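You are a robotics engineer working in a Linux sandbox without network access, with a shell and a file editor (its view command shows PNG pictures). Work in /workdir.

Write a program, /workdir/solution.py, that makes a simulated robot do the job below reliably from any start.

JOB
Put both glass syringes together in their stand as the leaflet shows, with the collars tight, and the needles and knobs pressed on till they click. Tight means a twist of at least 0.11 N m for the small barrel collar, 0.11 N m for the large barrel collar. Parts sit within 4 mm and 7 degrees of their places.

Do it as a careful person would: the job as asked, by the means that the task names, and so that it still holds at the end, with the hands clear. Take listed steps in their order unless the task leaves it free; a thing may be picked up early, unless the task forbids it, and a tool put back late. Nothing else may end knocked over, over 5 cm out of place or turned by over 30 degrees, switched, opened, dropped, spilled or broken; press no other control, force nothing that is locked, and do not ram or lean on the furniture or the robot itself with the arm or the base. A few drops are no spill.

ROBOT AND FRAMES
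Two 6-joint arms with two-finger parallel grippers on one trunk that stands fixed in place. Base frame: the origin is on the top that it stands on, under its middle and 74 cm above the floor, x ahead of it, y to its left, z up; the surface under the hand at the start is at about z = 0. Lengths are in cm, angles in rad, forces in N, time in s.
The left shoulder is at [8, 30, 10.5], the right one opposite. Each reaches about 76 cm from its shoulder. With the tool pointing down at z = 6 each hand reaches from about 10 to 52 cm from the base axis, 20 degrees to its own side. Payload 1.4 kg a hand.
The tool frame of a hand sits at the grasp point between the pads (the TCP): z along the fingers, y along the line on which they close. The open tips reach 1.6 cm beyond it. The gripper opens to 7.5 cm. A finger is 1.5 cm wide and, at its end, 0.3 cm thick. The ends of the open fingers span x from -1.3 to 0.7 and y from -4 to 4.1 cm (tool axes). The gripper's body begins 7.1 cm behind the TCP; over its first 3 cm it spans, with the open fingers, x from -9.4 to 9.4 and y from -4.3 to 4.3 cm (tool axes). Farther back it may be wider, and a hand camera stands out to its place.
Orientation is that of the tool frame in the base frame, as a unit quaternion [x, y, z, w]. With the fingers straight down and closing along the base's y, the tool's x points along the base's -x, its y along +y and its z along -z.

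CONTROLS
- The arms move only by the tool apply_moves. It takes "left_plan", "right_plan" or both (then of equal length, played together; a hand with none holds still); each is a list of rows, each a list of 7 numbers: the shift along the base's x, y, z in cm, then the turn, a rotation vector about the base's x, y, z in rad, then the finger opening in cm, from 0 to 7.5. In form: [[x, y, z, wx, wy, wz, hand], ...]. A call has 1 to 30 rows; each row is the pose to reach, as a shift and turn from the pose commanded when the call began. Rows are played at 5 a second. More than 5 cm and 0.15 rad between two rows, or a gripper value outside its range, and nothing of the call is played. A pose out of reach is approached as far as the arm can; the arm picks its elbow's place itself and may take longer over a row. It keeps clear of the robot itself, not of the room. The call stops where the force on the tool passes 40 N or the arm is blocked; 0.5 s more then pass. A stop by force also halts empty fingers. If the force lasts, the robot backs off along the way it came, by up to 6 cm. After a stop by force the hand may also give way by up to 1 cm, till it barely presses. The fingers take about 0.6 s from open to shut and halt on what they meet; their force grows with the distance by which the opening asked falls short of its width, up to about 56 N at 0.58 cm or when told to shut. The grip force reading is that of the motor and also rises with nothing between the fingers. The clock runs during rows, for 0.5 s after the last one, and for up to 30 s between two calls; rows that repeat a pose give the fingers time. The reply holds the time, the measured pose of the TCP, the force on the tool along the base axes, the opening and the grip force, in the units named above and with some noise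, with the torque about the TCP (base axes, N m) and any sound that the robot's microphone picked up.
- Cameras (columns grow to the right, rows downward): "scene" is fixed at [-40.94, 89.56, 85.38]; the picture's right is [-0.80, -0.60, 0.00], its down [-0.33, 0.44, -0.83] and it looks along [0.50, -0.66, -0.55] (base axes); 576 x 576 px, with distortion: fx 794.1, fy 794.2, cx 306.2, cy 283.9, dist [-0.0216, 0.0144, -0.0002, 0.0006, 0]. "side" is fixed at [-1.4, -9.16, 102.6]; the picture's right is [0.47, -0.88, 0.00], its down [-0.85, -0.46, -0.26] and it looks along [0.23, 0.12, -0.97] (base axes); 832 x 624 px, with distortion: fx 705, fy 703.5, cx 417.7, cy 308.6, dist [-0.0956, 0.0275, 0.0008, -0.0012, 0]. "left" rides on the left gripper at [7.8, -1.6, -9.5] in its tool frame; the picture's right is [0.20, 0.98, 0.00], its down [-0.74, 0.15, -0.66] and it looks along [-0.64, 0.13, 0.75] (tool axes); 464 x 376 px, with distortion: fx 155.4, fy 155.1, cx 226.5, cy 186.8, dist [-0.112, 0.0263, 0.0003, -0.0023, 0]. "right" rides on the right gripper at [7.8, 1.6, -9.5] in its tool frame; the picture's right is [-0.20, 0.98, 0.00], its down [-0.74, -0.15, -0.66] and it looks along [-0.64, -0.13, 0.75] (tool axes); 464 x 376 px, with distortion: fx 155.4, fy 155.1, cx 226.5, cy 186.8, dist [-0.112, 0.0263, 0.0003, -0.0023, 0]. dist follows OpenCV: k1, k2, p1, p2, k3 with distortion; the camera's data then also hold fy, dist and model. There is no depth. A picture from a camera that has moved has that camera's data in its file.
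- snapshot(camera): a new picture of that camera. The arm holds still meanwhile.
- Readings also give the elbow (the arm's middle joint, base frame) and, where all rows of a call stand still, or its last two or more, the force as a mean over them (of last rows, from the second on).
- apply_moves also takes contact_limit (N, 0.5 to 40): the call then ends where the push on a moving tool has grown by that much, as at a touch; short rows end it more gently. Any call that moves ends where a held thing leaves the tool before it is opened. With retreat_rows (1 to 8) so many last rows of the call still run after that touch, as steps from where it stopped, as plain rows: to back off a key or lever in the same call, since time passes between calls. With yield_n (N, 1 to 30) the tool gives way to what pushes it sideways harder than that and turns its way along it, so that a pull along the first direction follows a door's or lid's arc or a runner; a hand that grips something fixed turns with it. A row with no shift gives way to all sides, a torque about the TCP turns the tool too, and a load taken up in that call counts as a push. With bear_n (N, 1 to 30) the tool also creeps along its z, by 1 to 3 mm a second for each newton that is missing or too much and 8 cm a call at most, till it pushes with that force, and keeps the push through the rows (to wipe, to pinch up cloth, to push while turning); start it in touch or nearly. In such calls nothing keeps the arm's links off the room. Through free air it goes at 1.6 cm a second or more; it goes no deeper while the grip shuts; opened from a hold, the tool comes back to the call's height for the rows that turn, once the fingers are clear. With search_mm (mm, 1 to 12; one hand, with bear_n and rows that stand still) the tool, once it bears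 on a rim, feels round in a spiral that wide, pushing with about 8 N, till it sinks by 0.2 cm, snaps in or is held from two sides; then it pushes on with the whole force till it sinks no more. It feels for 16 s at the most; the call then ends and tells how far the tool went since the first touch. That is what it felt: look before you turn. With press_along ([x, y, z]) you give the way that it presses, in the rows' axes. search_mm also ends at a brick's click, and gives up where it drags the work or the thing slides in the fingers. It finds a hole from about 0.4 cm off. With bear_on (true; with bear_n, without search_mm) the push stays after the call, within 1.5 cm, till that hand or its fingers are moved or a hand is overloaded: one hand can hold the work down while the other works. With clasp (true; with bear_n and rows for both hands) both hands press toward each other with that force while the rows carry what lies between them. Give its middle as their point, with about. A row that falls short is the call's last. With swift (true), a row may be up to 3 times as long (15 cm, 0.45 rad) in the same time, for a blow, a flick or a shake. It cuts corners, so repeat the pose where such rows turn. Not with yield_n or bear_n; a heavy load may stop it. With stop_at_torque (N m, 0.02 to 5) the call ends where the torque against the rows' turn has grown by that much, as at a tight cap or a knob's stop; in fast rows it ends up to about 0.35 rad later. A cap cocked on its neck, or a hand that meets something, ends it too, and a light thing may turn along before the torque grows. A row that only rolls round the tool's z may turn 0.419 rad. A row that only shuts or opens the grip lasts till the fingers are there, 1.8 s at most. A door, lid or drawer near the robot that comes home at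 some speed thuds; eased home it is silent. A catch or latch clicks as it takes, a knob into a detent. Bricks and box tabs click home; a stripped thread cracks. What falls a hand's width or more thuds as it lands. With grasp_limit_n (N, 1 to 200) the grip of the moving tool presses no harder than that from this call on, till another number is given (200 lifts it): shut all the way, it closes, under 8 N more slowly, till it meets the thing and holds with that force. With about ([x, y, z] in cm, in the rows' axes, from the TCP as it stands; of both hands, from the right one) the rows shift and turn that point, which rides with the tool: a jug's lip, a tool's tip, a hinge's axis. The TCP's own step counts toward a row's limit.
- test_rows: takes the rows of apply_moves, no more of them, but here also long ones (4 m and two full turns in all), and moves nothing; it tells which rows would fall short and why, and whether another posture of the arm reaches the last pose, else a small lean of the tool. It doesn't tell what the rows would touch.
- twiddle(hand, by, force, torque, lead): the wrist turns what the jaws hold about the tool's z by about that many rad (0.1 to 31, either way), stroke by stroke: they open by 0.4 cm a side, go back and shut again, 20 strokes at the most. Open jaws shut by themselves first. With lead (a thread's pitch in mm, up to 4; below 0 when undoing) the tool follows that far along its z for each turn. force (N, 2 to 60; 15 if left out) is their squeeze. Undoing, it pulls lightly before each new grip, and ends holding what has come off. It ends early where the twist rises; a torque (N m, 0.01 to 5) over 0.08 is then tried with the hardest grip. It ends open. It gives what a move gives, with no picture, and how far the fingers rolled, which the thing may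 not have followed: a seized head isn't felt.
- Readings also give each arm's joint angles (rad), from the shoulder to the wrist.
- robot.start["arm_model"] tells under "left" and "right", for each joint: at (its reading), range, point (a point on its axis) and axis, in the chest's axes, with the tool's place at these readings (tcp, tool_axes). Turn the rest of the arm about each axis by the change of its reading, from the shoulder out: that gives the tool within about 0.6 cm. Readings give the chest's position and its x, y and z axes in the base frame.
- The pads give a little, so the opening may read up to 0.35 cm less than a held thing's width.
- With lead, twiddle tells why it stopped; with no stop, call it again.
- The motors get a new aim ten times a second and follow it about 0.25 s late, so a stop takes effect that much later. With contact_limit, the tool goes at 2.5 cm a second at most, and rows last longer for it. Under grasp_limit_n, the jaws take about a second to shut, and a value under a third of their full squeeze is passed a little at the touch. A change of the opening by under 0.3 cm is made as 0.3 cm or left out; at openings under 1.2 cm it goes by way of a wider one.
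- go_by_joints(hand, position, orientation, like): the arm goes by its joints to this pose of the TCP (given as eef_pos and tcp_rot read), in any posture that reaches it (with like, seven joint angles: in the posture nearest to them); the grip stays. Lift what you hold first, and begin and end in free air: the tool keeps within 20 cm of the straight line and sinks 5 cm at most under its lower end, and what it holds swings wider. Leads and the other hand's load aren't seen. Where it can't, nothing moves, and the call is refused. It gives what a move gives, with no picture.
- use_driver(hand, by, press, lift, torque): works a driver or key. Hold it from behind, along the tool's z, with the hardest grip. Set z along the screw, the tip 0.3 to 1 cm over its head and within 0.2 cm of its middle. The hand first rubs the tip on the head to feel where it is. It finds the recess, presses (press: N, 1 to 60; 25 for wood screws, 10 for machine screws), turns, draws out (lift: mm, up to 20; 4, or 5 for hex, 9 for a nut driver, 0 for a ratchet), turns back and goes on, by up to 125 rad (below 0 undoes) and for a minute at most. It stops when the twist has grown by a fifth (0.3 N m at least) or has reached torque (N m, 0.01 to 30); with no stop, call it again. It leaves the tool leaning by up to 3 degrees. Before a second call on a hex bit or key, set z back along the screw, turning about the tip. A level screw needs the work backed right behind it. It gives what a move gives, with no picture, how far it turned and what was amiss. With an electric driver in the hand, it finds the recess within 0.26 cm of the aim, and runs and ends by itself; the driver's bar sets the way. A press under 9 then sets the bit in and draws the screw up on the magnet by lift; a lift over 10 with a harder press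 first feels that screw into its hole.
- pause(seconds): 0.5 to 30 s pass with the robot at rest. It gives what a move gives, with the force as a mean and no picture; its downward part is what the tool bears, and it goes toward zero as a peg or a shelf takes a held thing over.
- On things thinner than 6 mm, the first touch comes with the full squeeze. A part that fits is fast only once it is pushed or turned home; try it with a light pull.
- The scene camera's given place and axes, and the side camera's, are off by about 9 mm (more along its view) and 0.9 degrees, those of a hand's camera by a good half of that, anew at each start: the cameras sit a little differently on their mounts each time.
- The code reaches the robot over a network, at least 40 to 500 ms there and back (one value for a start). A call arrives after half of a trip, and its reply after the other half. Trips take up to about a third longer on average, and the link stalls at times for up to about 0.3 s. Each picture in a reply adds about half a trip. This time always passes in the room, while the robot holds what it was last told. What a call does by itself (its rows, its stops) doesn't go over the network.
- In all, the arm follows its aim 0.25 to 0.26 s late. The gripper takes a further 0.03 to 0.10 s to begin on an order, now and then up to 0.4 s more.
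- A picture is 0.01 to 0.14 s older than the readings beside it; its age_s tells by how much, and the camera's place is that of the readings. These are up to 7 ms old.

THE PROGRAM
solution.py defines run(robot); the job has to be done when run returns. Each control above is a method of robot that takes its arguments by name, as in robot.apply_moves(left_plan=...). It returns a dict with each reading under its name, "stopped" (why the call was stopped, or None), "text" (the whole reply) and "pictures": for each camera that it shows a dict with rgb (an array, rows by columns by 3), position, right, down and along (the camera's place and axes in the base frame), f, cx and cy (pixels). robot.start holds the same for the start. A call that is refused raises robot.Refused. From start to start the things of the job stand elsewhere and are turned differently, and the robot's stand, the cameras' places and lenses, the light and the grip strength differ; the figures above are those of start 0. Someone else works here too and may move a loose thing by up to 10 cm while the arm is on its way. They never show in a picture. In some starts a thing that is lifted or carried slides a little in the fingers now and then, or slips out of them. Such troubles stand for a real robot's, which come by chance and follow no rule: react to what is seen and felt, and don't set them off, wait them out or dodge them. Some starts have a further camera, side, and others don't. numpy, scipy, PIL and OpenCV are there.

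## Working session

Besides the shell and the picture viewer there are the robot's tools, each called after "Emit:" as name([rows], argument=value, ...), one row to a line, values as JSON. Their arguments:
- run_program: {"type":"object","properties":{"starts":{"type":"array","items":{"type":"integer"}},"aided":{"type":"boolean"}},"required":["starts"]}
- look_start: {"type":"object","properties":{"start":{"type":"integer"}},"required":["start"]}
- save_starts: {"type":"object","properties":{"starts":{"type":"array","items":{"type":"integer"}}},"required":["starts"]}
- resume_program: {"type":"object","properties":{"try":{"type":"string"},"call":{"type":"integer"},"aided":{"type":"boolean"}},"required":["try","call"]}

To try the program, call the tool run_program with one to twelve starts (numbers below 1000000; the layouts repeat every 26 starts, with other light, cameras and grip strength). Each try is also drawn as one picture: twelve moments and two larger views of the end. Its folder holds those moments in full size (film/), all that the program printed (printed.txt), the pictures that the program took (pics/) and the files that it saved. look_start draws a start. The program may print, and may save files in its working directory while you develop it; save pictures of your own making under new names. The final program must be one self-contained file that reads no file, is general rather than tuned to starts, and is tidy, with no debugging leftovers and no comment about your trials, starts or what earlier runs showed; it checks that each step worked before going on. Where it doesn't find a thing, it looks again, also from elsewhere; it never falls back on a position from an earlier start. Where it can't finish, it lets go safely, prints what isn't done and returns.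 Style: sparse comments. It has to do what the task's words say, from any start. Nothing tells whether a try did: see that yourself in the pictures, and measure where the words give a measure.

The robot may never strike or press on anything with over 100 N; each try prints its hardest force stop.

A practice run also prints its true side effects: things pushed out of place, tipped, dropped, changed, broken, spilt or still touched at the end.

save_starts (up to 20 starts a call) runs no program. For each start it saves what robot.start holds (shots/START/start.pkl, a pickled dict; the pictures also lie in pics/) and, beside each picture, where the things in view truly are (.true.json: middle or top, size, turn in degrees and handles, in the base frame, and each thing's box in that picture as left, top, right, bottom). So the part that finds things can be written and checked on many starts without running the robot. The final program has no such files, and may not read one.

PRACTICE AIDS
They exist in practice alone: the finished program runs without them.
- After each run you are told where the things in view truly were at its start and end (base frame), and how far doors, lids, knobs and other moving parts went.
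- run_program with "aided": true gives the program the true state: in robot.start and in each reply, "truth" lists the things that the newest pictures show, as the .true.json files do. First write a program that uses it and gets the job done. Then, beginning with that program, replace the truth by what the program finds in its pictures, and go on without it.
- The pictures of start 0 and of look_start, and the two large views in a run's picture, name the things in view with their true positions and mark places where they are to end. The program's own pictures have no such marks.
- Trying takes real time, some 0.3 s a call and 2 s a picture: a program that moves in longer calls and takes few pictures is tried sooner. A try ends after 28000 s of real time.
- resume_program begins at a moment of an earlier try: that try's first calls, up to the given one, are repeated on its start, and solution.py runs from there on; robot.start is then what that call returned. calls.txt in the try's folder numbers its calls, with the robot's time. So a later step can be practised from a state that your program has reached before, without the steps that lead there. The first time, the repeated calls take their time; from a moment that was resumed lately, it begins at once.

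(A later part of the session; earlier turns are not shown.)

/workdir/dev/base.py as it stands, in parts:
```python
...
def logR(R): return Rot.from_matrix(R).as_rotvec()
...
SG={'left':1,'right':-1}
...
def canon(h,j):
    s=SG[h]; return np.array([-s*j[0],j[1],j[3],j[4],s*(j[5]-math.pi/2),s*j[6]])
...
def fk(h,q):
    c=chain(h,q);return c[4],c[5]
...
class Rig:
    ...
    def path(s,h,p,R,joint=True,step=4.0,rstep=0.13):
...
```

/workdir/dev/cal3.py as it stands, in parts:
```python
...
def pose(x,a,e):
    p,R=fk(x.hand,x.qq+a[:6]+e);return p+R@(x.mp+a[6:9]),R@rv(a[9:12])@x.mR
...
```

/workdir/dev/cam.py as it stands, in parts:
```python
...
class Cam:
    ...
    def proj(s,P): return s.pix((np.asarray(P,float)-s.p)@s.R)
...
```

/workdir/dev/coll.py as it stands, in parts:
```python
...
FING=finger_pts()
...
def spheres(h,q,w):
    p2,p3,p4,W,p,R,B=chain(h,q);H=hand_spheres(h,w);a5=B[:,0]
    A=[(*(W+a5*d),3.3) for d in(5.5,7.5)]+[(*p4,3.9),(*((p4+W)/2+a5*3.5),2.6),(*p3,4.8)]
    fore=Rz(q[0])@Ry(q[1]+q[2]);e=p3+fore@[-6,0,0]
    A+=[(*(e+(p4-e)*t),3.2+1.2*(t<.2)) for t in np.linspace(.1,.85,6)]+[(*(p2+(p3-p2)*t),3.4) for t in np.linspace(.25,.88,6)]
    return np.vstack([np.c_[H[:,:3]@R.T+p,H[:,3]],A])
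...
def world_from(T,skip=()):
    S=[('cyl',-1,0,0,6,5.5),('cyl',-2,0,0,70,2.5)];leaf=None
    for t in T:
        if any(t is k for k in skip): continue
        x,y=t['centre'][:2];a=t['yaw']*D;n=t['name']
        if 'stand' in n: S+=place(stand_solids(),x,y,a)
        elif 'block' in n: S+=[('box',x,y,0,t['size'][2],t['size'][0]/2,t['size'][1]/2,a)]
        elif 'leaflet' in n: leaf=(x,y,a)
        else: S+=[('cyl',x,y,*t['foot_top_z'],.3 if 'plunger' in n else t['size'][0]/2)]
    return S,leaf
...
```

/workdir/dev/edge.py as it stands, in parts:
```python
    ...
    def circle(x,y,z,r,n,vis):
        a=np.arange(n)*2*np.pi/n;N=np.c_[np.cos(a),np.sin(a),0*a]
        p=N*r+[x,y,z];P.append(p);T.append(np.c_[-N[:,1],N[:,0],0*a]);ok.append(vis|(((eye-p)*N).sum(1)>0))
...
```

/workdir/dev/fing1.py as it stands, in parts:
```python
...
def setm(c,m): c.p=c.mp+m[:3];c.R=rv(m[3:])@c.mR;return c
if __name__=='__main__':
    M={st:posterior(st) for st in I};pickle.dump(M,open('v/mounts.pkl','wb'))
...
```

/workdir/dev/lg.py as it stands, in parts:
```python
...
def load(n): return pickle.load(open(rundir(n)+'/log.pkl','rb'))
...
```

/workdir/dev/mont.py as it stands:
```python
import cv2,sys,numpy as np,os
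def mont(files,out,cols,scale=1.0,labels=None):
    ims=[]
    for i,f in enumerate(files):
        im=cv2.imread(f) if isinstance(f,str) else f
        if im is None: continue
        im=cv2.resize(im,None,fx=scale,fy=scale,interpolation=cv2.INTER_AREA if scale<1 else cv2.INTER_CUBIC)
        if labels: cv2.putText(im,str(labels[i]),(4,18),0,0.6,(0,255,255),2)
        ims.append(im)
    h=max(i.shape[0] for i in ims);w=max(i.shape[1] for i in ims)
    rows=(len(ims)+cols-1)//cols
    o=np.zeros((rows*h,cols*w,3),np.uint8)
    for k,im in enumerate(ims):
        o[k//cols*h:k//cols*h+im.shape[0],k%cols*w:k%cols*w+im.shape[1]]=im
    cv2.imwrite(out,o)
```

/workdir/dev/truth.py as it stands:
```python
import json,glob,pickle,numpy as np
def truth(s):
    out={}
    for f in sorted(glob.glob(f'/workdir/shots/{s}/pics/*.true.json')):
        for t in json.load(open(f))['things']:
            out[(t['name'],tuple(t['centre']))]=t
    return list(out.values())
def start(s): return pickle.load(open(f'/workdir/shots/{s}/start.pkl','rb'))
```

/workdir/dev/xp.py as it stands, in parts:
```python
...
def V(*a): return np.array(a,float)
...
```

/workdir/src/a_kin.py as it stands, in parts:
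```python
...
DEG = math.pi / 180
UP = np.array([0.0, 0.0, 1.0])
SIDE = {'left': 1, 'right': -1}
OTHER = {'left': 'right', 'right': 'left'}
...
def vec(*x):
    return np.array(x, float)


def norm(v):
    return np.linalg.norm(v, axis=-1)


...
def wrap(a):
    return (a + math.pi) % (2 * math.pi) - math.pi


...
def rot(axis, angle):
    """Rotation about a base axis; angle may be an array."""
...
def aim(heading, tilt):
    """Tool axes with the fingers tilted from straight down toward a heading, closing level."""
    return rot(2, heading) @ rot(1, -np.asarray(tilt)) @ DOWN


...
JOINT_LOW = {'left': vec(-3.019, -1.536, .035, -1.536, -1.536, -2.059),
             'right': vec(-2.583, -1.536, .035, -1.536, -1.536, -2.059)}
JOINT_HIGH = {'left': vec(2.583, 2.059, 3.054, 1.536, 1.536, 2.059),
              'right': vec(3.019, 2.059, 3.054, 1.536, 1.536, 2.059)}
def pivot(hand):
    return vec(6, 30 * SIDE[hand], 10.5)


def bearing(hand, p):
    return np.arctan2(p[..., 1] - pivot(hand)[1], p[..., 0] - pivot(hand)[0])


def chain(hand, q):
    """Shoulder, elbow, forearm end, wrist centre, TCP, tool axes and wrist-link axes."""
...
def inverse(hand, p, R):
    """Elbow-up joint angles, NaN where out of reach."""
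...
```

```bash
cd /workdir && cat > dev/sc3.py <<'EOF'
import sys; sys.path.insert(0,'/workdir/dev')
from xp import *
data=pickle.load(open('v/sc.pkl','rb'))
def seg(P,a,b):
    t=np.clip((P-a)@(b-a)/((b-a)@(b-a)),0,1);return np.linalg.norm(P-a-np.outer(t,b-a),axis=1)
def feats(h,q,op):
    p2,p3,p4,W,p,R,B=chain(h,q);S=spheres(h,q,op);nf=2*len(FING);b=np.array([6,30*SG[h],0.])
    G=dict(fing=S[:nf],body=S[nf:nf+25],wr=S[nf+25:nf+30],cam=S[nf+30:nf+35],j5=S[-17:-15],j4=S[-15:-13],elb=S[-13:-12],fore=S[-12:-6])
    o={}
    for k,s in G.items():
        if k not in('elb','fore'): o[k+'-up']=(seg(s[:,:3],p2+(p3-p2)*.1,p3)-s[:,3]).min()
        o[k+'-base']=(seg(s[:,:3],b,b+Z*7)-s[:,3]).min();o[k+'-sh']=(np.linalg.norm(s[:,:3]-p2,axis=1)-s[:,3]).min()
        o[k+'-mast']=(seg(s[:,:3],V(-1,0,0),V(-1,0,70))-s[:,3]).min()
    return o
OK=[];NO=[]
for h,Q,op,k in data:
    OK+=[feats(h,q,op) for q in Q[:k][-3:]]
    if k is not None: NO.append((feats(h,Q[k],op),h,Q[k],op))
th={k:min(o[k] for o in OK) for k in OK[0]}
ex=np.array([[n[0][k]-th[k] for k in th] for n in NO]);m=ex.min(1)
for i,k in enumerate(th):
    c=((ex.argmin(1)==i)&(m<1.5)).sum()
    if c: print(k,'%.1f'%th[k],c,'p1 %.1f'%np.percentile([o[k] for o in OK],1),np.percentile(m[ex.argmin(1)==i],[50,90,100]))
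print(np.percentile(m,[10,25,50,75,90,95,99,100]))
for i in np.argsort(-m)[:14]: print('%.1f'%m[i],list(th)[ex[i].argmin()],NO[i][1],(NO[i][2]/D).round(),NO[i][3],fk(*NO[i][1:3])[0].round())
EOF
python3 dev/sc3.py
```

```text
fing-up 3.8 9 p1 4.7 [-0.234 -0.031 -0.002]
fing-base 4.5 2 p1 6.7 [-0.602 -0.322 -0.252]
fing-sh 3.5 21 p1 4.2 [-0.165 -0.015 -0.009]
fing-mast 0.6 3 p1 2.2 [-0.367 -0.289 -0.269]
body-up 4.6 3 p1 5.6 [-0.744 -0.239 -0.113]
body-base 5.7 3 p1 7.1 [-0.632 -0.145 -0.024]
body-sh 3.8 15 p1 4.6 [-0.276 -0.059 -0.022]
wr-base 8.5 1 p1 10.4 [-0.617 -0.617 -0.617]
wr-sh 4.7 1 p1 6.8 [-0.661 -0.661 -0.661]
cam-up 2.8 9 p1 3.2 [-0.125 -0.028 -0.02 ]
cam-base 4.0 4 p1 5.7 [-0.159 -0.098 -0.079]
cam-sh 3.9 68 p1 4.3 [-0.235 -0.053 -0.002]
cam-mast 0.9 5 p1 2.5 [-0.37  -0.115 -0.115]
j5-up 11.3 1 p1 12.8 [-0.136 -0.136 -0.136]
j5-base 13.7 1 p1 15.7 [-0.804 -0.804 -0.804]
j5-mast 0.4 1 p1 6.0 [-0.142 -0.142 -0.142]
j4-mast -0.1 1 p1 1.9 [-0.355 -0.355 -0.355]
elb-sh 21.6 398 p1 21.6 [0. 0. 0.]
fore-base 11.0 1 p1 12.7 [-0.298 -0.298 -0.298]
[-0.311 -0.027  0.     0.     0.     0.     0.     0.   ]
0.0 elb-sh left [-77.   3. 124.  28. -28. -45.] 4.0 [ 8. -4.  4.]
0.0 elb-sh right [ 91.   6. 104.  50.   0.   0.] 0.0 [ 5.  4. 10.]
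0.0 elb-sh left [  7. -28. 149.  34.  -0.  -0.] 7.5 [26. 32.  3.]
0.0 elb-sh left [-61. -40. 139.  72. -10. -48.] 7.5 [11. 20.  8.]
0.0 elb-sh right [ 66. -51. 170.  -1.   4.   2.] 0.0 [15. -7.  5.]
0.0 elb-sh left [-31. -41. 137.  79. -22. -77.] 4.0 [14. 23.  9.]
0.0 elb-sh right [ 89.   1. 112.  45.  -3.  -7.] 7.5 [7. 2. 8.]
0.0 elb-sh right [ 87. -75. 151.  33.  -0.   0.] 0.0 [  7. -10.  17.]
0.0 elb-sh left [-26. -47. 147.  37.  -0.  -0.] 4.0 [25. 21.  9.]
0.0 elb-sh left [-64. -35. 148.  75.  45. 100.] 4.0 [18. 25.  6.]
0.0 elb-sh right [-17. -40. 150.  62.  30.  74.] 0.0 [ 19. -29.   4.]
0.0 elb-sh left [-44. -46. 163.  23. -15. -17.] 4.0 [18. 14.  2.]
0.0 elb-sh left [-47. -53. 161.  22.  19.  15.] 7.5 [24. 17.  7.]
0.0 elb-sh left [-88.   7. 102.  59.   0.   0.] 0.0 [ 7. -1. 10.]
```

```bash
cd /workdir && sed -i "s/^th={k:min(o\[k\] for o in OK) for k in OK\[0\]}/th={k:min(o[k] for o in OK) for k in OK[0] if k.split('-')[0] in('fing','body','cam','wr') or 'mast' in k}/" dev/sc3.py && python3 dev/sc3.py | tail -32; python3 - <<'EOF'
import sys;sys.path.insert(0,'/workdir/dev')
from truth import *
from cam import *
from mont import mont
ims=[]
for n in(0,4,25,13):
    s=start(n);print(n,{k:np.round(v['position']) for k,v in s['pictures'].items() if k in('scene','side')})
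    c=Cam(s['pictures']['scene' if n!=25 else 'side' if 'side' in s['pictures'] else 'scene']);im=c.rgb[...,::-1].copy()
    for z in range(0,80,10): cv2.circle(im,tuple(c.proj([0,0,z]).round().astype(int).tolist()),2,(0,0,255),-1)
    ims.append(cv2.resize(im,(576,576)))
mont(ims,'/workdir/v/a.png',2,.9)
EOF
```

```text
fing-up 3.8 12 p1 4.7 [-0.111  0.353  0.519]
fing-base 4.5 3 p1 6.7 [-0.252  0.754  1.006]
fing-sh 3.5 67 p1 4.2 [0.395 1.381 3.764]
fing-mast 0.6 8 p1 2.2 [2.057 4.248 4.989]
body-up 4.6 15 p1 5.6 [2.227 3.065 4.469]
body-base 5.7 8 p1 7.1 [0.16  1.038 1.422]
body-sh 3.8 40 p1 4.6 [0.757 3.47  4.995]
body-mast -0.4 5 p1 2.0 [2.187 6.412 7.295]
wr-up 6.1 5 p1 7.8 [3.868 5.18  6.329]
wr-base 8.5 2 p1 10.4 [0.33  1.087 1.276]
wr-sh 4.7 1 p1 6.8 [-0.661 -0.661 -0.661]
cam-up 2.8 37 p1 3.2 [0.414 0.794 1.144]
cam-base 4.0 11 p1 5.7 [0.963 5.378 6.167]
cam-sh 3.9 222 p1 4.3 [0.25  1.055 4.693]
cam-mast 0.9 8 p1 2.5 [0.056 2.236 2.719]
j5-mast 0.4 1 p1 6.0 [-0.142 -0.142 -0.142]
j4-mast -0.1 1 p1 1.9 [-0.355 -0.355 -0.355]
[-0.311 -0.021  0.414  1.069  2.693  4.025  5.172  7.295]
7.3 body-mast right [ 81.  -2. 145.  -9.  -3.  -3.] 0.0 [12.  4.  1.]
6.9 body-mast left [-81.   3. 128.  29.   5.  13.] 0.0 [11.  0.  1.]
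6.3 wr-up left [-80. -33. 164.  -3.   0.   0.] 0.0 [11.  4.  2.]
6.2 cam-base right [ 69. -29. 161.   4.  -2.  -2.] 7.5 [16. -7.  1.]
6.2 cam-base left [-68. -25. 157.   9.  -0.   0.] 0.0 [15.  7.  1.]
5.2 wr-up left [-60. -38. 159.  27.  28.  37.] 0.0 [20. 16.  2.]
5.1 wr-up left [-73. -47. 168.  -3. -11.  -6.] 7.5 [11.  4.  6.]
5.0 cam-base left [-57. -32. 161.   8.   0.   0.] 0.0 [19. 10.  1.]
5.0 body-sh left [-83. -16. 147.  59.  38. 105.] 0.0 [15. 17.  2.]
5.0 fing-mast left [-77.   3. 124.  28. -28. -45.] 4.0 [ 8. -4.  4.]
5.0 body-sh right [ 60. -20. 146.  60.  35. 100.] 4.0 [  8. -14.   2.]
4.8 body-sh left [-77. -23. 146.  51. -13. -66.] 0.0 [10. 14.  2.]
4.8 wr-up left [-64. -38. 158.  32.  32.  45.] 0.0 [19. 17.  2.]
4.7 cam-sh left [-55. -34. 158.  14.   0.   0.] 4.0 [20. 10.  3.]
0 {'scene': array([-41.,  90.,  85.]), 'side': array([ -1.,  -9., 103.])}
4 {'scene': array([  2., 110., 126.]), 'side': array([  6.,  -5., 104.])}
25 {'scene': array([-9.,  0., 62.]), 'side': array([ 12.,   3., 104.])}
13 {'scene': array([-14.,  29.,  87.]), 'side': array([ 10., -30., 102.])}
```

View /workdir/v/a.png

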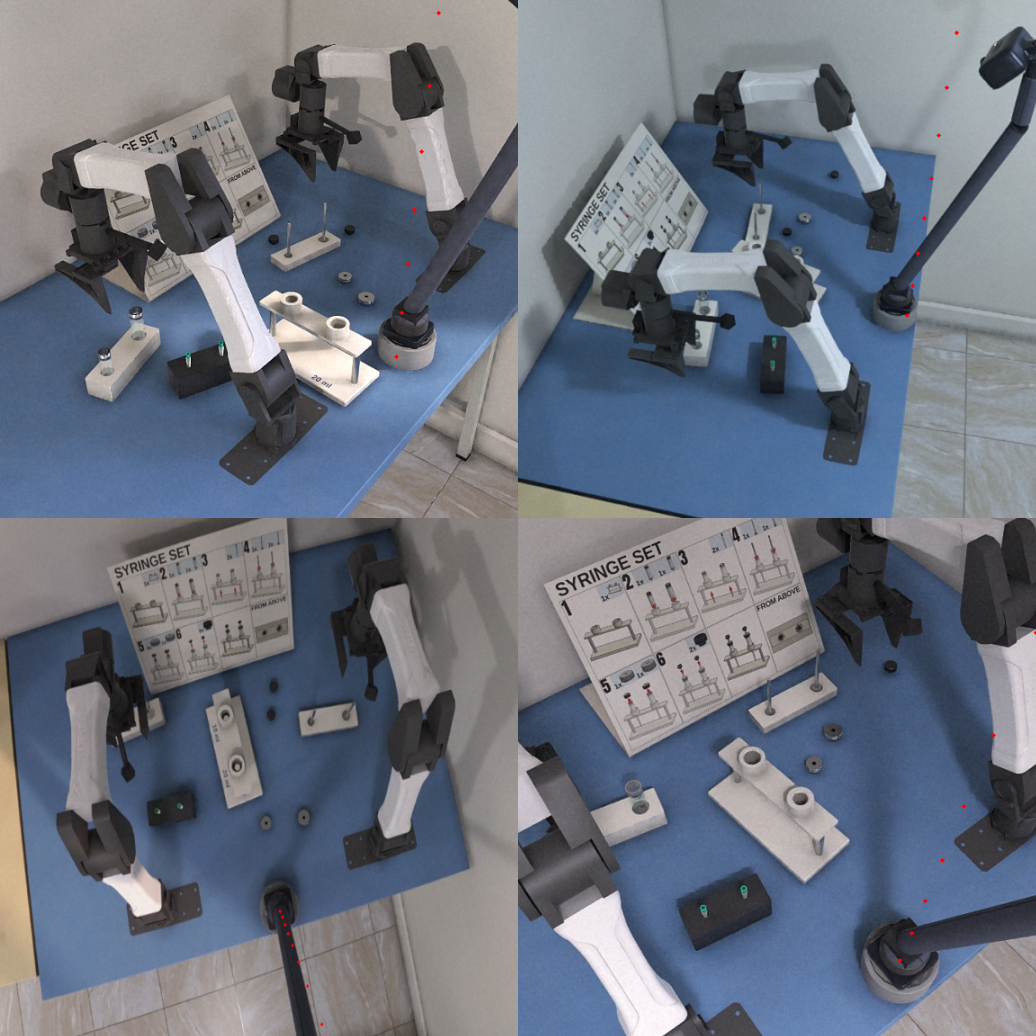

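```bash
cd /workdir && python3 - <<'EOF'
import re
s=open('dev/sc3.py').read()
s=s.replace("o[k+'-mast']=(seg(s[:,:3],V(-1,0,0),V(-1,0,70))-s[:,3]).min()","o[k+'-mast']=(seg(s[:,:3],V(0,0,8),V(-22,0,60))-s[:,3]).min();o[k+'-mastfoot']=(seg(s[:,:3],V(0,0,0),V(0,0,7))-s[:,3]).min()")
s=s.replace("if k is not None: NO","if k is not None and (lambda S:(S[:,2]-S[:,3]).min())(spheres(h,Q[k],op))>0.2: NO")
open('dev/sc3.py','w').write(s)
EOF
python3 dev/sc3.py | tail -32
```

```text
fing-up 3.8 12 p1 4.7 [-0.111  0.353  0.519]
fing-base 4.5 1 p1 6.7 [-0.952 -0.952 -0.952]
fing-sh 3.5 67 p1 4.2 [0.395 1.381 3.764]
fing-mast 1.0 2 p1 3.3 [0.645 1.546 1.771]
fing-mastfoot 3.7 18 p1 4.4 [0.552 2.207 3.591]
body-up 4.6 15 p1 5.6 [2.227 3.065 4.469]
body-base 5.7 3 p1 7.1 [-0.632  0.075  0.252]
body-sh 3.8 39 p1 4.6 [0.679 2.985 4.957]
body-mast 1.8 3 p1 3.7 [0.098 1.839 2.548]
body-mastfoot 3.4 2 p1 6.2 [0.6   0.617 0.621]
wr-up 6.1 3 p1 7.8 [3.953 4.829 5.24 ]
cam-up 2.8 37 p1 3.2 [0.414 0.794 1.144]
cam-base 4.0 9 p1 5.7 [0.253 3.572 4.251]
cam-sh 3.9 215 p1 4.3 [0.237 1.015 4.693]
cam-mast 1.2 7 p1 3.5 [0.699 1.143 1.306]
cam-mastfoot 3.1 3 p1 5.6 [-0.54   0.134  0.302]
[-0.318 -0.032  0.364  0.926  2.364  3.115  4.663  5.24 ]
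5.2 wr-up left [-60. -38. 159.  27.  28.  37.] 0.0 [20. 16.  2.]
5.0 wr-mastfoot left [-80. -33. 164.  -3.   0.   0.] 0.0 [11.  4.  2.]
5.0 body-sh right [ 60. -20. 146.  60.  35. 100.] 4.0 [  8. -14.   2.]
4.8 wr-up left [-64. -38. 158.  32.  32.  45.] 0.0 [19. 17.  2.]
4.7 cam-sh left [-55. -34. 158.  14.   0.   0.] 4.0 [20. 10.  3.]
4.7 body-sh left [-76. -25. 145.  55. -17. -72.] 0.0 [ 9. 14.  3.]
4.5 cam-sh left [-83. -33. 155.  25.  14.  21.] 7.5 [11. 10.  2.]
4.5 body-up right [ 62. -27. 140.  68.  26.  92.] 0.0 [ 10. -16.   6.]
4.4 cam-sh right [ 57. -45. 155.  37. -30. -38.] 4.0 [ 21. -18.   5.]
4.4 body-up right [ 74. -28. 140.  65.  17.  79.] 4.0 [  9. -15.   6.]
4.3 cam-base left [-49. -42. 161.  14.   4.   4.] 4.0 [22. 13.  4.]
4.1 body-sh right [ 47. -21. 145.  65.  35. 105.] 0.0 [ 11. -16.   3.]
4.1 wr-up left [-71. -42. 158.  38.  38.  52.] 7.5 [18. 17.  3.]
4.1 wr-up left [-36. -43. 163.  23.  26.  31.] 0.0 [25. 23.  2.]
```

```bash
cd /workdir && cat > src/b_space.py <<'EOF'


# ---------------------------------------------------------------- the robot's body as spheres

def finger_spheres():
    profile = [(1.4, -.4, .4, .35), (.5, -1.1, .55, .5), (-.5, -2.0, .6, .8), (-1.5, -2.7, .5, 1.1),
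               (-2.6, -3.6, .4, 1.5), (-3.8, -5.2, .4, 1.9), (-5.2, -8.3, .3, 2.3), (-6.6, -8.3, .6, 2.3)]
    return np.array([(x, t / 2, z, t / 2) for z, far, near, t in profile
                     for x in np.linspace(far, near, 2 + int((near - far) / 1.9))])


FINGER = finger_spheres()
PALM = np.array([(x, y, -8.4, 1.3) for x in np.linspace(-8.1, 0, 5) for y in np.linspace(-3.6, 3.6, 4)]
                + [(-4.4, 0, z, 3.0) for z in (-11, -13.5, -16)])
CAMERA = np.array([(8.5, -1.75, -10.3, 1.9)] + [(x, -.135 * (x + 4.4), -11.3, .7) for x in (0, 2, 4, 6)])
TIPS = np.r_[FINGER[:, 2] > -2, FINGER[:, 2] > -2]
N_HAND = 2 * len(FINGER) + len(PALM) + len(CAMERA)
N_ARM = 17


def body(hand, q, opening, load=np.zeros((0, 4))):
    """Spheres [x, y, z, r] of a load given in tool axes, the hand and the arm, in this order."""
    shoulder, elbow, fore, wrist, p, R, link = chain(hand, q)
    finger = FINGER + [0, opening / 2, 0, 0]
    local = np.vstack([load, finger, finger * [1, -1, 1, 1], PALM, CAMERA * [1, SIDE[hand], 1, 1]])
    root = elbow - 6 * (rot(2, q[..., 0]) @ rot(1, q[..., 1] + q[..., 2]))[..., 0]
    x = link[..., 0]
    arm = [(wrist + 5.5 * x, 3.3), (wrist + 7.5 * x, 3.3), (fore, 3.9), ((fore + wrist) / 2 + 3.5 * x, 2.6), (elbow, 4.8)]
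    arm += [(root + (fore - root) * t, 4.4 if t < .2 else 3.2) for t in np.linspace(.1, .85, 6)]
    arm += [(shoulder + (elbow - shoulder) * t, 3.6) for t in np.linspace(.1, .85, 6)]
    centres = np.concatenate([local[:, :3] @ np.swapaxes(R, -1, -2) + p[..., None, :],
                              np.stack([c for c, _ in arm], -2)], -2)
    radii = np.broadcast_to(np.r_[local[:, 3], [r for _, r in arm]], centres.shape[:-1])
    return np.concatenate([centres, radii[..., None]], -1)


def segment_gap(S, a, b):
    d = (b - a)[..., None, :]
    v = S[..., :3] - a[..., None, :]
    t = np.clip((v * d).sum(-1) / (d * d).sum(-1), 0, 1)
    return norm(v - t[..., None] * d) - S[..., 3]


def own_gap(hand, q, S):
    """Room between the spheres S and the arm's own upper part, its foot and the mast."""
    shoulder, elbow = chain(hand, q)[:2]
    H, foot = S[..., :-N_ARM, :], pivot(hand) * [1, 1, 0]
    return np.minimum.reduce([
        segment_gap(H, shoulder, elbow).min(-1) - 3.8,
        segment_gap(H, foot, foot + 7 * UP).min(-1) - 4.6,
        segment_gap(S, vec(0, 0, 0), vec(0, 0, 7)).min(-1) - 4.7,
        segment_gap(S, vec(0, 0, 8), vec(-22, 0, 60)).min(-1) - 2.5])


def mutual_gap(S, T):
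    """Least distance between each set of spheres in S and the one set T."""
    a, b = S.astype(np.float32), T.astype(np.float32)
    d = (a[..., :3] ** 2).sum(-1)[..., None] + (b[:, :3] ** 2).sum(-1) - 2 * a[..., :3] @ b[:, :3].T
    return ((np.sqrt(np.maximum(d, 0)) - b[:, 3]).min(-1) - a[..., 3]).min(-1)


# ---------------------------------------------------------------- upright solids

def box(x, y, z0, z1, hx, hy, yaw=0.0):
    return [x, y, z0, z1, hx, hy, 0.0, yaw]


def cylinder(x, y, z0, z1, r):
    return [x, y, z0, z1, 0.0, 0.0, r, 0.0]


def placed(solids, pose):
    S = np.array(solids, float)
    S[:, :2] = S[:, :2] @ rot(2, pose[2])[:2, :2].T + pose[:2]
    S[:, 7] += pose[2]
    return S


def solid_gaps(P, solids):
    """Signed distances [..., solid] of points from the solids."""
    P, S = P.astype(np.float32), solids.astype(np.float32)
    dx, dy = P[..., :1] - S[:, 0], P[..., 1:2] - S[:, 1]
    c, s = np.cos(S[:, 7]), np.sin(S[:, 7])
    u, v = abs(dx * c + dy * s) - S[:, 4], abs(dy * c - dx * s) - S[:, 5]
    a = np.sqrt(np.maximum(u, 0) ** 2 + np.maximum(v, 0) ** 2) + np.minimum(np.maximum(u, v), 0) - S[:, 6]
    b = abs(P[..., 2:3] - (S[:, 2] + S[:, 3]) / 2) - (S[:, 3] - S[:, 2]) / 2
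    return np.sqrt(np.maximum(a, 0) ** 2 + np.maximum(b, 0) ** 2) + np.minimum(np.maximum(a, b), 0)
EOF
cat > dev/feas3.py <<'EOF'
import sys,time;sys.path.insert(0,'/workdir/dev')
from truth import truth
exec(open('/workdir/src/a_kin.py').read()+open('/workdir/src/b_space.py').read())
np.set_printoptions(precision=1,suppress=True,linewidth=200)
STAND=[box(0,0,0,1.3,11,5),box(0,0,9,9.6,10.5,2.25),cylinder(9.2,0,1.3,9,.6),cylinder(-9.2,0,1.3,9,.6),cylinder(-5,0,9.6,11.8,1.9),cylinder(5,0,9.6,11.8,1.9)]
def world(n):
    T=truth(n);W={}
    for i,t in enumerate(T):
        P=vec(*t['centre'][:2],t['yaw']*DEG);k=t['name']
        if 'stand' in k: W['stand']=placed(STAND,P);sp=P
        elif 'block' in k: W[k]=placed([box(0,0,0,t['size'][2],t['size'][0]/2,t['size'][1]/2)],P)
        elif 'leaflet' in k: W[k]=placed([box(0,(-9.65+z*.577+9.65)/2,z,z+4,21,(19.3-z*.577)/2) for z in range(0,26,4)],P)
        else: W[k+str(i)]=placed([cylinder(0,0,*t['foot_top_z'],.3 if 'plunger' in k else t['size'][0]/2)],P)
    return W,sp,T
def gap(h,p,R,op,W,soft=(),load=np.zeros((0,4))):
    q=inverse(h,p,R);m=np.nan_to_num(np.minimum(q-JOINT_LOW[h],JOINT_HIGH[h]-q).min(-1),nan=-9)
    out=np.full(m.shape,-9.);ok=m>MARG
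    if not ok.any(): return out,q
    S=body(h,q[ok],op,load);A=np.vstack(list(W.values()));sf=np.concatenate([[k in soft]*len(v) for k,v in W.items()])
    G=solid_gaps(S[...,:3],A)-S[...,3:];tip=np.r_[np.ones(len(load),bool),TIPS,np.zeros(S.shape[1]-len(load)-len(TIPS),bool)]
    G[:,tip[:,None]&sf]=9;t=S[...,2]-S[...,3]
    if 'table' in soft: t[:,tip]=9
    out[ok]=np.minimum.reduce([G.min((1,2)),t.min(1),own_gap(h,q[ok],S)-.7]);return out,q
MARG=.08
if __name__=='__main__':
  for n in range(26):
    W,sp,T=world(n);W={k:v for k,v in W.items() if 'syringe' not in k and 'needle' not in k.replace('needle block','') and 'collar' not in k}
    res=[]
    for size,d,top,rod,r in(('small',-5,16,19.1,1),('large',5,17.2,20.3,1.2)):
        c=vec(*sp[:2],0)+d*rot(2,sp[2])[:,0];W[size]=np.array([cylinder(*c[:2],8.6,top,r),cylinder(*c[:2],top-.5,top+.8,r+.4),cylinder(*c[:2],top,rod,.25)])
    t0=time.time()
    for size,d,top,rod,r in(('small',-5,16,19.1,1),('large',5,17.2,20.3,1.2)):
        c=vec(*sp[:2],0)+d*rot(2,sp[2])[:,0];best=(-9,)
        H=np.arange(0,360,7.5)*DEG
        for h in SIDE:
            o=OTHER[h];TT=np.array([20,27,35,43,50])*DEG;R=aim(H,TT[:,None]);gt,qt=gap(o,c+UP*(top+.3)-.8*R[...,2],R,4.6,W,(size,))
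            if gt.max()<.5: continue
            okt=gt>.5;St=body(o,qt[okt],4.6)[:,~np.r_[TIPS,np.zeros(N_HAND+N_ARM-len(TIPS),bool)]]
            TH=np.array([52,60,70,80,90])*DEG;R=aim(H[::2],TH[:,None]);gh,qh=gap(h,c+UP*13.4-.8*R[...,2],R,3.6,W,(size,'stand'))
            for i,j in zip(*np.nonzero(gh>.3)):
                Sh=body(h,qh[i,j],2*r)[~np.r_[TIPS,np.zeros(N_HAND+N_ARM-len(TIPS),bool)]];g=np.zeros(gt.shape,bool);g[okt]=mutual_gap(St,Sh)>1.5
                g&=abs(wrap(H-H[::2][j]))>70*DEG
                for k in range(len(TT)):
                    x=np.r_[g[k],g[k],False];e=np.flatnonzero(np.diff(np.r_[False,x].astype(int)));L=(e[1::2]-e[::2]-1)*7.5
                    if len(L) and min(L.max(),70)+min(gh[i,j],1.5)>best[0]: best=(min(L.max(),70)+min(gh[i,j],1.5),'%s hold %s th%d hd%d(%+d) gap %.1f turn th%d span %d'%(size,h,TH[i]/DEG+.5,H[::2][j]/DEG,wrap(H[::2][j]-bearing(h,c))/DEG,gh[i,j],TT[k]/DEG+.5,L.max()))
        res.append(best[-1])
    print(n,res,'%.1fs'%(time.time()-t0))
EOF
python3 dev/feas3.py
```

```text
0 ['small hold right th90 hd90(+13) gap 1.9 turn th50 span 75', 'large hold right th90 hd119(+30) gap 1.9 turn th43 span 75'] 0.3s
1 ['small hold left th90 hd255(-56) gap 0.8 turn th50 span 75', 'large hold left th90 hd239(-61) gap 1.7 turn th35 span 75'] 0.4s
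2 ['small hold left th90 hd239(-54) gap 1.8 turn th43 span 75', 'large hold left th90 hd255(-26) gap 1.9 turn th35 span 75'] 0.4s
3 ['small hold left th90 hd239(-54) gap 1.5 turn th50 span 82', 'large hold left th90 hd239(-64) gap 1.9 turn th43 span 90'] 0.4s
4 ['small hold left th90 hd255(-54) gap 1.9 turn th43 span 75', 'large hold left th90 hd255(-45) gap 1.9 turn th35 span 75'] 0.6s
5 ['small hold left th90 hd285(-1) gap 1.9 turn th50 span 60', 'large hold left th90 hd239(-54) gap 1.9 turn th35 span 75'] 0.5s
6 ['small hold right th90 hd135(+62) gap 1.0 turn th43 span 67', 'large hold right th90 hd90(+21) gap 1.9 turn th43 span 82'] 0.3s
7 ['small hold left th90 hd270(-18) gap 1.9 turn th43 span 75', 'large hold left th90 hd255(-50) gap 1.9 turn th35 span 75'] 0.6s
8 ['small hold right th90 hd105(+57) gap 1.9 turn th50 span 82', 'large hold right th90 hd75(+17) gap 1.9 turn th43 span 75'] 0.6s
9 ['small hold right th90 hd75(+18) gap 0.3 turn th50 span 37', 'large hold right th90 hd90(+42) gap 1.9 turn th50 span 75'] 0.4s
10 ['small hold left th90 hd300(-43) gap 1.9 turn th50 span 22', 'large hold right th90 hd90(+38) gap 1.9 turn th50 span 75'] 0.4s
11 ['small hold right th90 hd105(+48) gap 1.9 turn th50 span 82', 'large hold right th90 hd90(+21) gap 1.9 turn th43 span 75'] 0.5s
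12 ['small hold right th90 hd105(+61) gap 1.9 turn th50 span 82', 'large hold left th90 hd270(-42) gap 1.9 turn th43 span 90'] 0.5s
13 ['small hold left th90 hd255(-44) gap 1.6 turn th43 span 75', 'large hold left th90 hd255(-57) gap 1.9 turn th35 span 75'] 0.6s
14 ['small hold left th90 hd270(-49) gap 1.9 turn th50 span 67', 'large hold right th90 hd75(+23) gap 1.9 turn th50 span 75'] 0.5s
15 ['small hold right th90 hd105(+52) gap 1.9 turn th50 span 82', 'large hold right th90 hd75(+12) gap 1.3 turn th50 span 60'] 0.5s
16 ['small hold right th90 hd105(+35) gap 1.9 turn th43 span 75', 'large hold right th90 hd59(-15) gap 1.9 turn th43 span 82'] 0.6s
17 ['small hold left th90 hd270(-46) gap 1.9 turn th50 span 82', 'large hold left th90 hd255(-59) gap 1.9 turn th43 span 82'] 0.6s
18 ['small hold left th80 hd270(-57) gap 1.7 turn th50 span 30', 'large hold right th90 hd75(+27) gap 1.9 turn th50 span 75'] 0.5s
19 ['small hold left th90 hd255(-39) gap 1.7 turn th43 span 75', 'large hold left th90 hd239(-54) gap 1.9 turn th35 span 75'] 0.5s
20 ['small hold left th90 hd239(-64) gap 1.9 turn th50 span 82', 'large hold left th90 hd255(-51) gap 1.6 turn th43 span 90'] 0.4s
21 ['small hold left th90 hd285(-37) gap 1.9 turn th50 span 75', 'large hold right th90 hd90(+38) gap 1.5 turn th50 span 75'] 0.5s
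22 ['small hold right th90 hd105(+54) gap 1.9 turn th50 span 75', 'large hold right th90 hd119(+65) gap 1.3 turn th43 span 82'] 0.3s
23 ['small hold right th90 hd90(+35) gap 1.9 turn th43 span 75', 'large hold left th80 hd285(-32) gap 1.1 turn th50 span 45'] 0.5s
24 ['small hold right th90 hd90(+48) gap 1.9 turn th50 span 60', 'large hold left th90 hd270(-44) gap 1.9 turn th43 span 82'] 0.5s
25 ['small hold left th90 hd270(-52) gap 1.9 turn th50 span 75', 'large hold left th90 hd300(-11) gap 1.9 turn th50 span 75'] 0.5s
```

```bash
cd /workdir && python3 - <<'EOF'
import sys;sys.path.insert(0,'dev')
from base import *
from truth import start
np.set_printoptions(precision=5)
L=pickle.load(open('runs/013_start4/log.pkl','rb'))
r=[x for x in L if x[0]=='apply_moves'][5][2];print({k:v for k,v in r.items() if k not in('truth',) and 'right' not in k})
x=[x for x in L if x[0]=='snapshot'][0][2];print(list(x));p=x['pictures']['left'];print({k:v for k,v in p.items() if k not in('rgb','state','truth')})
for n in(0,4,13):
  s=start(n)
  for h in SG:
    p=s['pictures'][h];P=np.array(s[h+'_eef_pos']);R=Rot.from_quat(s[h+'_tcp_rot']).as_matrix();q=canon(h,s[h+'_joint angles']);P2,R2=fk(h,q)
    print(n,h,R2.T@(p['position']-P2),R2.T@p['right'],R2.T@p['along'],P2-P,logR(R2@R.T)/D,p['f'],p['cx'],p['cy'],p['rgb'].shape)
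print(s['arm_model']['left'].keys() if isinstance(s['arm_model']['left'],dict) else s['arm_model']['left'][0]);print([k for k in s])
EOF
cat dev/cal5.py | head -50; cat dev/fing1.py | head -30
```

```text
{'stopped': None, 't': 248.8, 'left_eef_pos': [24.29, 0.44, 11.73], 'left_tcp_rot': [0.387, 0.669, -0.305, 0.557], 'left_ft_force': [0.2, 0.3, 0.3], 'left_wrist_torque': [0.01, -0.01, 0.0], 'left_opening': 4.38, 'left_grasp_force': 0.0, 'left_joint angles': [1.016, -0.435, 0.0, 2.822, -0.625, 1.562, -0.024], 'left_elbow': [1.2, 37.7, 34.51], "left joints allow a turn about the tool's z of": [1.92, -2.094], 'chest position': [-0.0, -0.01, 10.49], 'chest axes': [[1.0, 0.0, 0.0], [0.0, 1.0, 0.0], [0.0, 0.0, 1.0]], 'pictures': {}}
['stopped', 'taken', 'truth', 'pictures']
{'position': array([15.7 , 12.16,  6.69]), 'right': array([ 0.8273,  0.532 , -0.1802]), 'down': array([-0.1463,  0.5138,  0.8454]), 'along': array([ 0.5424, -0.673 ,  0.5029]), 'f': 155.4, 'cx': 226.5, 'cy': 186.8, 'fy': 155.1, 'dist': array([-0.112 ,  0.0263,  0.0003, -0.0023,  0.    ]), 'model': 'radial', 'age_s': 0.043, 'tag': 'pre', 'cam': 'left'}
0 left [ 7.79511 -1.61386 -9.41805] [ 0.20188  0.9794  -0.00053] [-0.64443  0.13323  0.75303] [-0.02784 -0.01035 -0.03391] [0.02109 0.19676 0.00194] 155.4 226.5 186.8 (376, 464, 3)
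0 right [ 7.68947  1.61208 -9.57113] [-0.20431  0.97891 -0.00121] [-0.64222 -0.13306  0.75491] [0.00965 0.00613 0.00227] [-0.08465 -0.03196 -0.00439] 155.4 226.5 186.8 (376, 464, 3)
4 left [ 7.7839  -1.59455 -9.41575] [0.2033  0.97912 0.00027] [-0.64302  0.1334   0.75414] [-0.02317 -0.04663 -0.01778] [-0.02842  0.02638  0.00878] 155.4 226.5 186.8 (376, 464, 3)
4 right [ 7.71327  1.68622 -9.51396] [-0.20247  0.97931  0.00062] [-0.64297 -0.13326  0.75418] [ 0.0099  -0.02262 -0.01193] [ 0.03335  0.02536 -0.00463] 155.4 226.5 186.8 (376, 464, 3)
13 left [ 7.75565 -1.59405 -9.41285] [ 0.20317  0.97911 -0.00012] [-0.64371  0.13355  0.7536 ] [-0.01799  0.00972  0.03734] [0.02028 0.08217 0.00196] 155.4 226.5 186.8 (376, 464, 3)
13 right [ 7.86138  1.62107 -9.56933] [-0.20337  0.97911 -0.00157] [-0.64381 -0.13262  0.7536 ] [ 0.00003 -0.0117   0.00586] [-0.08048 -0.03222 -0.00332] 155.4 226.5 186.8 (376, 464, 3)
dict_keys(['at', 'range', 'point', 'axis', 'slides', 'tcp', 'tool_axes'])
['stopped', 'text', 't', 'left_eef_pos', 'left_tcp_rot', 'left_ft_force', 'left_wrist_torque', 'left_opening', 'left_grasp_force', 'left_joint angles', 'left_elbow', 'right_eef_pos', 'right_tcp_rot', 'right_ft_force', 'right_wrist_torque', 'right_opening', 'right_grasp_force', 'right_joint angles', 'right_elbow', 'chest position', 'chest axes', 'pictures', 'arm_model']
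import sys;sys.path.insert(0,'/workdir/dev')
from cal2 import axes,grav
from base import *
I=pickle.load(open('/workdir/v/info.pkl','rb'))
def cols(x,pq):
    h,q=x['h'],x['q'];A,O=axes(h,q);p2,p3,p4,w,p,R,B=chain(h,q);c=p+R@x['mp']
    Jq=np.vstack([np.cross(A,c-O).T,A.T]);z=np.zeros((3,3));T=lambda M:np.vstack([M,0*M])
    g=grav(h,q);rot=lambda M,o:np.vstack([np.cross(M.T,c-o).T,M])
    F=[np.eye(3),Rz(q[0]),Rz(q[0])@Ry(q[1]),Rz(q[0])@Ry(q[1]+q[2]),B,B@Rx(q[4])]
    o=dict(dq=Jq*1.5*D,mp=T(R)*.4,mr=np.vstack([z,R])*.5*D,base=T(np.eye(3))*.4,btilt=rot(np.eye(3)[:,:2],np.array([6,30*SG[h],0]))*.5*D,
      link=T(np.array([unit(p3-p2),unit(p4-p3),unit(w-p4),Rz(q[0])[:,0],Rz(q[0])[:,1]]).T)*.2,gain=Jq*(q-[0,.5,1.3,.8,0,0])*.01,
      sin=np.c_[Jq*np.sin(q),Jq*np.cos(q)]*.5*D,sin2=np.c_[Jq*np.sin(2*q),Jq*np.cos(2*q)]*.3*D,grav=(Jq*g)[:,1:5]*[.1,.1,.3,.5]*D,dirn=Jq*np.sign(q-pq)*.15*D,gsign=(Jq*np.tanh(g/.05))[:,1:]*.15*D,
      tilt=np.hstack([rot(F[j],O[j]) for j in(1,2,3,4,5)])*.3*D)
    return o,Jq,np.r_[x['p']-c,logR(x['R']@(R@x['mR']).T)]
def evid(st,terms,se,sc={},verbose=False,par=None):
    X=I[st];H=None;const=0;pq=X[0]['q']
    for x in X:
        if 'cols' not in x: x['cols']=cols(x,pq)
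        pq=x['q']
        if x['tag']!='cal': continue
        o,Jq,r=x['cols'];M=np.hstack([o[t]*sc.get(t,1) for t in terms]);n=M.shape[1];no=len(x['g'])-6;N=2*n+no
        J=np.zeros((6+no,N+6));k=n*(x['h']=='right');J[:6,k:k+n]=M;J[6:,2*n:N]=np.diag(np.tile([.05,.05,.3],no//3));J[:6,N:]=Jq*se*D;r=np.r_[r,np.zeros(no)]
        h=J.T@x['H']@J;g=J.T@(x['H']@r+x['g']);c=r@x['H']@r+2*r@x['g'];h[N:,N:]+=np.eye(6);Iv=np.linalg.inv(h[N:,N:])
        if H is None: H=np.eye(N);b=np.zeros(N)
        H+=h[:N,:N]-h[:N,N:]@Iv@h[N:,:N];b+=g[:N]-h[:N,N:]@Iv@g[N:];const+=c-g[N:]@Iv@g[N:]+np.linalg.slogdet(h[N:,N:])[1]
    v=np.linalg.solve(H,b);sd=np.sqrt(np.diag(np.linalg.inv(H)))
    if verbose:
        for a in(0,1):
            k=a*n;print(st,list(SG)[a])
            for t in terms: m=o[t].shape[1];print('   ',t,v[k:k+m].round(1),'+-',sd[k:k+m].round(1));k+=m
    return const-b@v+np.linalg.slogdet(H)[1]
if __name__=='__main__':
    cur=['dq','mp','mr'];allt=['base','btilt','link','gain','sin','sin2','grav','dirn','gsign','tilt']
    for step in range(6):
        best=min((sum(evid(s,cur,se) for s in I),se) for se in(.02,.04,.07,.1,.15,.2));print(cur,best);se=best[1]
        r={t:sum(evid(s,cur+[t],se) for s in I)-best[0] for t in allt if t not in cur};print('   ',{k:round(v) for k,v in r.items()})
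        cur.append(min(r,key=r.get))
    for s in I: evid(s,cur[:-2],se,verbose=True)
from cal1 import *
import cal5
from cal5 import I,cols
def posterior(st):
    terms=['mp','mr','dq','base','btilt','grav','dirn'];sc=dict(mp=2,base=2.5,btilt=2,grav=1,dirn=.7);X=I[st];H=None;pq=X[0]['q']
    for x in X:
        o,Jq,r=cols(x,pq);pq=x['q']
        if x['tag']!='cal': continue
        M=np.hstack([o[t]*sc.get(t,1) for t in terms]);n=M.shape[1];no=len(x['g'])-6;N=2*n+no
        J=np.zeros((6+no,N+6));k=n*(x['h']=='right');J[:6,k:k+n]=M;J[6:,2*n:N]=np.diag(np.tile([.05,.05,.3],no//3));J[:6,N:]=Jq*.06*D;r=np.r_[r,np.zeros(no)]
        h=J.T@x['H']@J;g=J.T@(x['H']@r+x['g']);h[N:,N:]+=np.eye(6);Iv=np.linalg.inv(h[N:,N:])
        if H is None: H=np.eye(N);b=np.zeros(N)
        H+=h[:N,:N]-h[:N,N:]@Iv@h[N:,:N];b+=g[:N]-h[:N,N:]@Iv@g[N:]
    C=np.linalg.inv(H);v=C@b;s=np.r_[[.8]*3,[.5*D]*3]
    return {h:(v[k*n:k*n+6]*s,C[k*n:k*n+6,k*n:k*n+6]*np.outer(s,s)) for k,h in enumerate(SG)}
def toolcam(p):
    c=Cam(p);pt,Rt=tool(p);c.mp=Rt.T@(c.p-pt);c.mR=Rt.T@c.R;c.hand=p['cam'];c.op=p['state'][c.hand+'_opening'];return c
def setm(c,m): c.p=c.mp+m[:3];c.R=rv(m[3:])@c.mR;return c
if __name__=='__main__':
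    M={st:posterior(st) for st in I};pickle.dump(M,open('v/mounts.pkl','wb'))
    for st in M:
        for h in SG: print(st,h,M[st][h][0]/[1,1,1,D,D,D],np.sqrt(np.diag(M[st][h][1]))/[1,1,1,D,D,D])
    P=[setm(toolcam(p),M[4][p['cam']][0]) for p in getpics('008_start4') if p['tag']=='grip']
    def uv(X,Y): return np.array([463-(X/2+80-.25),375-(Y/2-.25)])
    clicks={'A tip':(1,{0:(222,394),1:(258,401),3:(307,410),4:(403,404),5:(369,411),7:(329,417)}),'A tipfar':(1,{0:(236,388),1:(270,396),4:(394,399),5:(361,406)}),'A knee':(1,{0:(119,259),1:(158,258),3:(226,258),4:(503,279),5:(461,281),7:(405,281)}),
     'A top':(1,{0:(82,185),1:(137,184),3:(211,182),4:(526,227),5:(479,227),7:(414,226)}),'B tip':(-1,{0:(403,426),1:(361,419),3:(314,410),4:(242,431),5:(281,425),7:(323,417)}),'B conc':(-1,{0:(438,381),1:(388,375),4:(205,388),5:(255,384)}),
     'B knee':(-1,{0:(582,257),1:(503,245),3:(409,229),4:(106,291),5:(171,282),7:(248,268)}),'B top':(-1,{0:(522,182),1:(476,185),4:(146,217),5:(188,222)}),
     'rail1':(0,{0:(147,92),4:(468,153)}),'rail2':(0,{0:(137,125),4:(475,186)}),'rail3':(0,{0:(490,96),4:(186,162)}),'rail4':(0,{0:(493,135),4:(184,193)}),'rail5':(0,{3:(143,168),7:(466,217)}),'rail6':(0,{0:(473,80),4:(187,126)})}
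    for k,(s,c) in clicks.items():
        A=np.zeros((3,3));b=np.zeros(3);L=[]
```

```bash
cd /workdir && python3 - <<'EOF'
import sys;sys.path.insert(0,'dev')
from base import *
from truth import start
np.set_printoptions(precision=5)
for h in SG:
    A=[]
    for st in(4,13,25):
      L=pickle.load(open('runs/008_start%d/log.pkl'%st,'rb'))
      for n,k,r in L:
        if n=='snapshot' and k['camera']==h:
            p=r['pictures'][h];s=p['state'];R2=fk(h,canon(h,s[h+'_joint angles']))[1];A.append(np.r_[R2.T@(p['position']-s[h+'_eef_pos']),R2.T@p['right'],R2.T@p['along']])
    A=np.array(A);print(h,len(A),np.median(A,0),A.std(0))
print({(tuple(start(n)['pictures']['left']['rgb'].shape),start(n)['pictures']['left']['f'],start(n)['pictures']['right']['f'],start(n)['pictures']['left']['cx']) for n in range(26)})
print([(n,start(n)['left_opening'],start(n)['right_opening'],start(n)['chest position']) for n in(0,2,10,20)])
print([np.round(canon(h,start(n)[h+'_joint angles'])/D) for n,h in((0,'left'),(2,'right'),(10,'left'))])
EOF
python3 -c "
import json
for t in json.load(open('/workdir/shots/4/pics/000_side.true.json'))['things']: print({k:v for k,v in t.items() if k in('name','size','foot_top_z')})"
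```

```text
left 216 [ 7.82336 -1.61898 -9.42412  0.20284  0.97922 -0.00019 -0.64265  0.13331  0.75443] [0.02417 0.0297  0.02028 0.00099 0.00021 0.001   0.00082 0.00082 0.00069]
right 216 [ 7.66254  1.63016 -9.52793 -0.20298  0.97918 -0.00059 -0.64341 -0.13288  0.75386] [0.06916 0.05107 0.0729  0.00103 0.00022 0.00095 0.00088 0.00078 0.00076]
{((376, 464, 3), 155.4, 155.4, 226.5)}
[(0, 7.49, 7.49, [0.02, 0.0, 10.51]), (2, 7.5, 7.5, [0.0, 0.01, 10.49]), (10, 7.5, 7.5, [0.0, -0.01, 10.49]), (20, 7.49, 7.49, [-0.0, -0.0, 10.49])]
[array([-0., 26., 76., 80., -0.,  0.]), array([-62.,  21.,  81.,  77.,  -0.,  62.]), array([ 42.,   5., 103.,  72.,   0., -42.])]
{'name': 'syringe stand', 'size': [22.0, 10.0, 11.8], 'foot_top_z': [0.0, 11.8]}
{'name': 'small syringe barrel', 'size': [2.0, 2.0, 7.4], 'foot_top_z': [0.4, 7.8]}
{'name': 'small syringe plunger', 'size': [1.5, 1.5, 9.2], 'foot_top_z': [0.6, 9.8]}
{'name': 'large syringe barrel', 'size': [2.4, 2.4, 8.6], 'foot_top_z': [0.4, 9.0]}
{'name': 'large syringe plunger', 'size': [1.9, 1.9, 10.4], 'foot_top_z': [0.6, 11.0]}
{'name': 'capped syringe needle', 'size': [0.8, 0.8, 6.3], 'foot_top_z': [0.6, 6.9]}
{'name': 'small barrel collar', 'size': [2.8, 2.8, 1.3], 'foot_top_z': [0.0, 1.3]}
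{'name': 'thumb knob', 'size': [2.4, 2.4, 1.6], 'foot_top_z': [0.0, 1.6]}
{'name': 'capped syringe needle', 'size': [0.8, 0.8, 6.3], 'foot_top_z': [0.6, 6.9]}
{'name': 'large barrel collar', 'size': [3.2, 3.2, 1.3], 'foot_top_z': [0.0, 1.3]}
{'name': 'thumb knob', 'size': [2.4, 2.4, 1.6], 'foot_top_z': [0.0, 1.6]}
{'name': 'plunger block', 'size': [16.0, 5.0, 1.6], 'foot_top_z': [0.0, 1.6]}
{'name': 'barrel block', 'size': [16.0, 5.0, 3.4], 'foot_top_z': [0.0, 3.4]}
{'name': 'needle block', 'size': [12.0, 5.0, 4.4], 'foot_top_z': [0.0, 4.4]}
{'name': 'leaflet', 'size': [42.0, 19.3, 26.5], 'foot_top_z': [0.0, 26.5]}
```

```bash
cd /workdir && cat > dev/tab.py <<'EOF'
import sys;sys.path.insert(0,'/workdir/dev')
from truth import *
from cam import *
from mont import mont
xs=np.arange(-20,100,.5);ys=np.arange(-100,100,.5);P=np.stack([*np.meshgrid(xs,ys,indexing='ij'),np.zeros((len(xs),len(ys)))],-1);ims=[]
for n in range(26):
    s=start(n);B=np.zeros(P.shape[:2],bool);seen=B.copy()
    for k in('scene','side'):
        if k not in s['pictures']: continue
        c=Cam(s['pictures'][k]);uv=c.proj(P).astype(np.float32);im=cv2.remap(c.rgb,uv[...,0],uv[...,1],cv2.INTER_LINEAR).astype(float)
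        X=(P-c.p)@c.R;ok=X[...,2]>.6*np.linalg.norm(X,axis=-1)
        B|=(im[...,2]>1.35*im[...,0]+5)&(im[...,2]>50)&ok;seen|=(im.sum(2)>0)&ok
    B=cv2.morphologyEx(B.astype(np.uint8),cv2.MORPH_OPEN,np.ones((5,5)))>0;i,j=np.nonzero(B)
    print(n,'x',xs[i.min()],xs[i.max()],'y',ys[j.min()],ys[j.max()],end=' | ')
    im=np.dstack([B*255,seen*110,seen*110]).astype(np.uint8)[::-1,::-1].copy();cv2.putText(im,str(n),(5,30),0,1,(255,255,255),2)
    for y in(30,-30): cv2.circle(im,(int((100-y)*2),int((100-6)*2)),6,(0,0,255),-1)
    ims.append(im)
mont(ims,'/workdir/v/a.png',5,.6)
EOF
python3 dev/tab.py
```

```text
0 x -11.5 70.0 y -56.5 94.0 | 1 x -4.5 79.5 y -80.5 77.5 | 2 x -5.5 75.0 y -74.5 74.0 | 3 x -5.0 74.5 y -83.0 67.0 | 4 x -4.5 78.0 y -63.0 57.0 | 5 x -5.0 78.5 y -76.0 36.0 | 6 x -11.0 72.0 y -43.5 99.5 | 7 x -9.5 71.0 y -59.5 63.0 | 8 x -11.0 68.0 y -62.5 56.0 | 9 x -5.0 76.0 y -50.5 99.0 | 10 x -5.5 75.0 y -49.5 75.5 | 11 x -5.5 75.0 y -54.0 90.5 | 12 x -4.5 78.0 y -64.5 56.0 | 13 x -5.5 74.0 y -62.5 57.5 | 14 x -6.0 74.0 y -64.5 58.0 | 15 x -5.5 74.5 y -49.5 99.5 | 16 x -5.0 77.5 y -55.5 65.5 | 17 x -5.0 76.5 y -65.0 81.5 | 18 x -6.0 73.5 y -52.0 96.5 | 19 x -9.0 71.0 y -68.5 47.5 | 20 x -8.0 75.0 y -74.0 77.0 | 21 x -5.0 75.0 y -52.5 65.5 | 22 x -4.0 75.5 y -44.0 99.0 | 23 x -11.0 70.5 y -52.5 99.5 | 24 x -5.5 75.5 y -62.5 57.5 | 25 x -5.5 75.5 y -53.0 66.0 | 
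```

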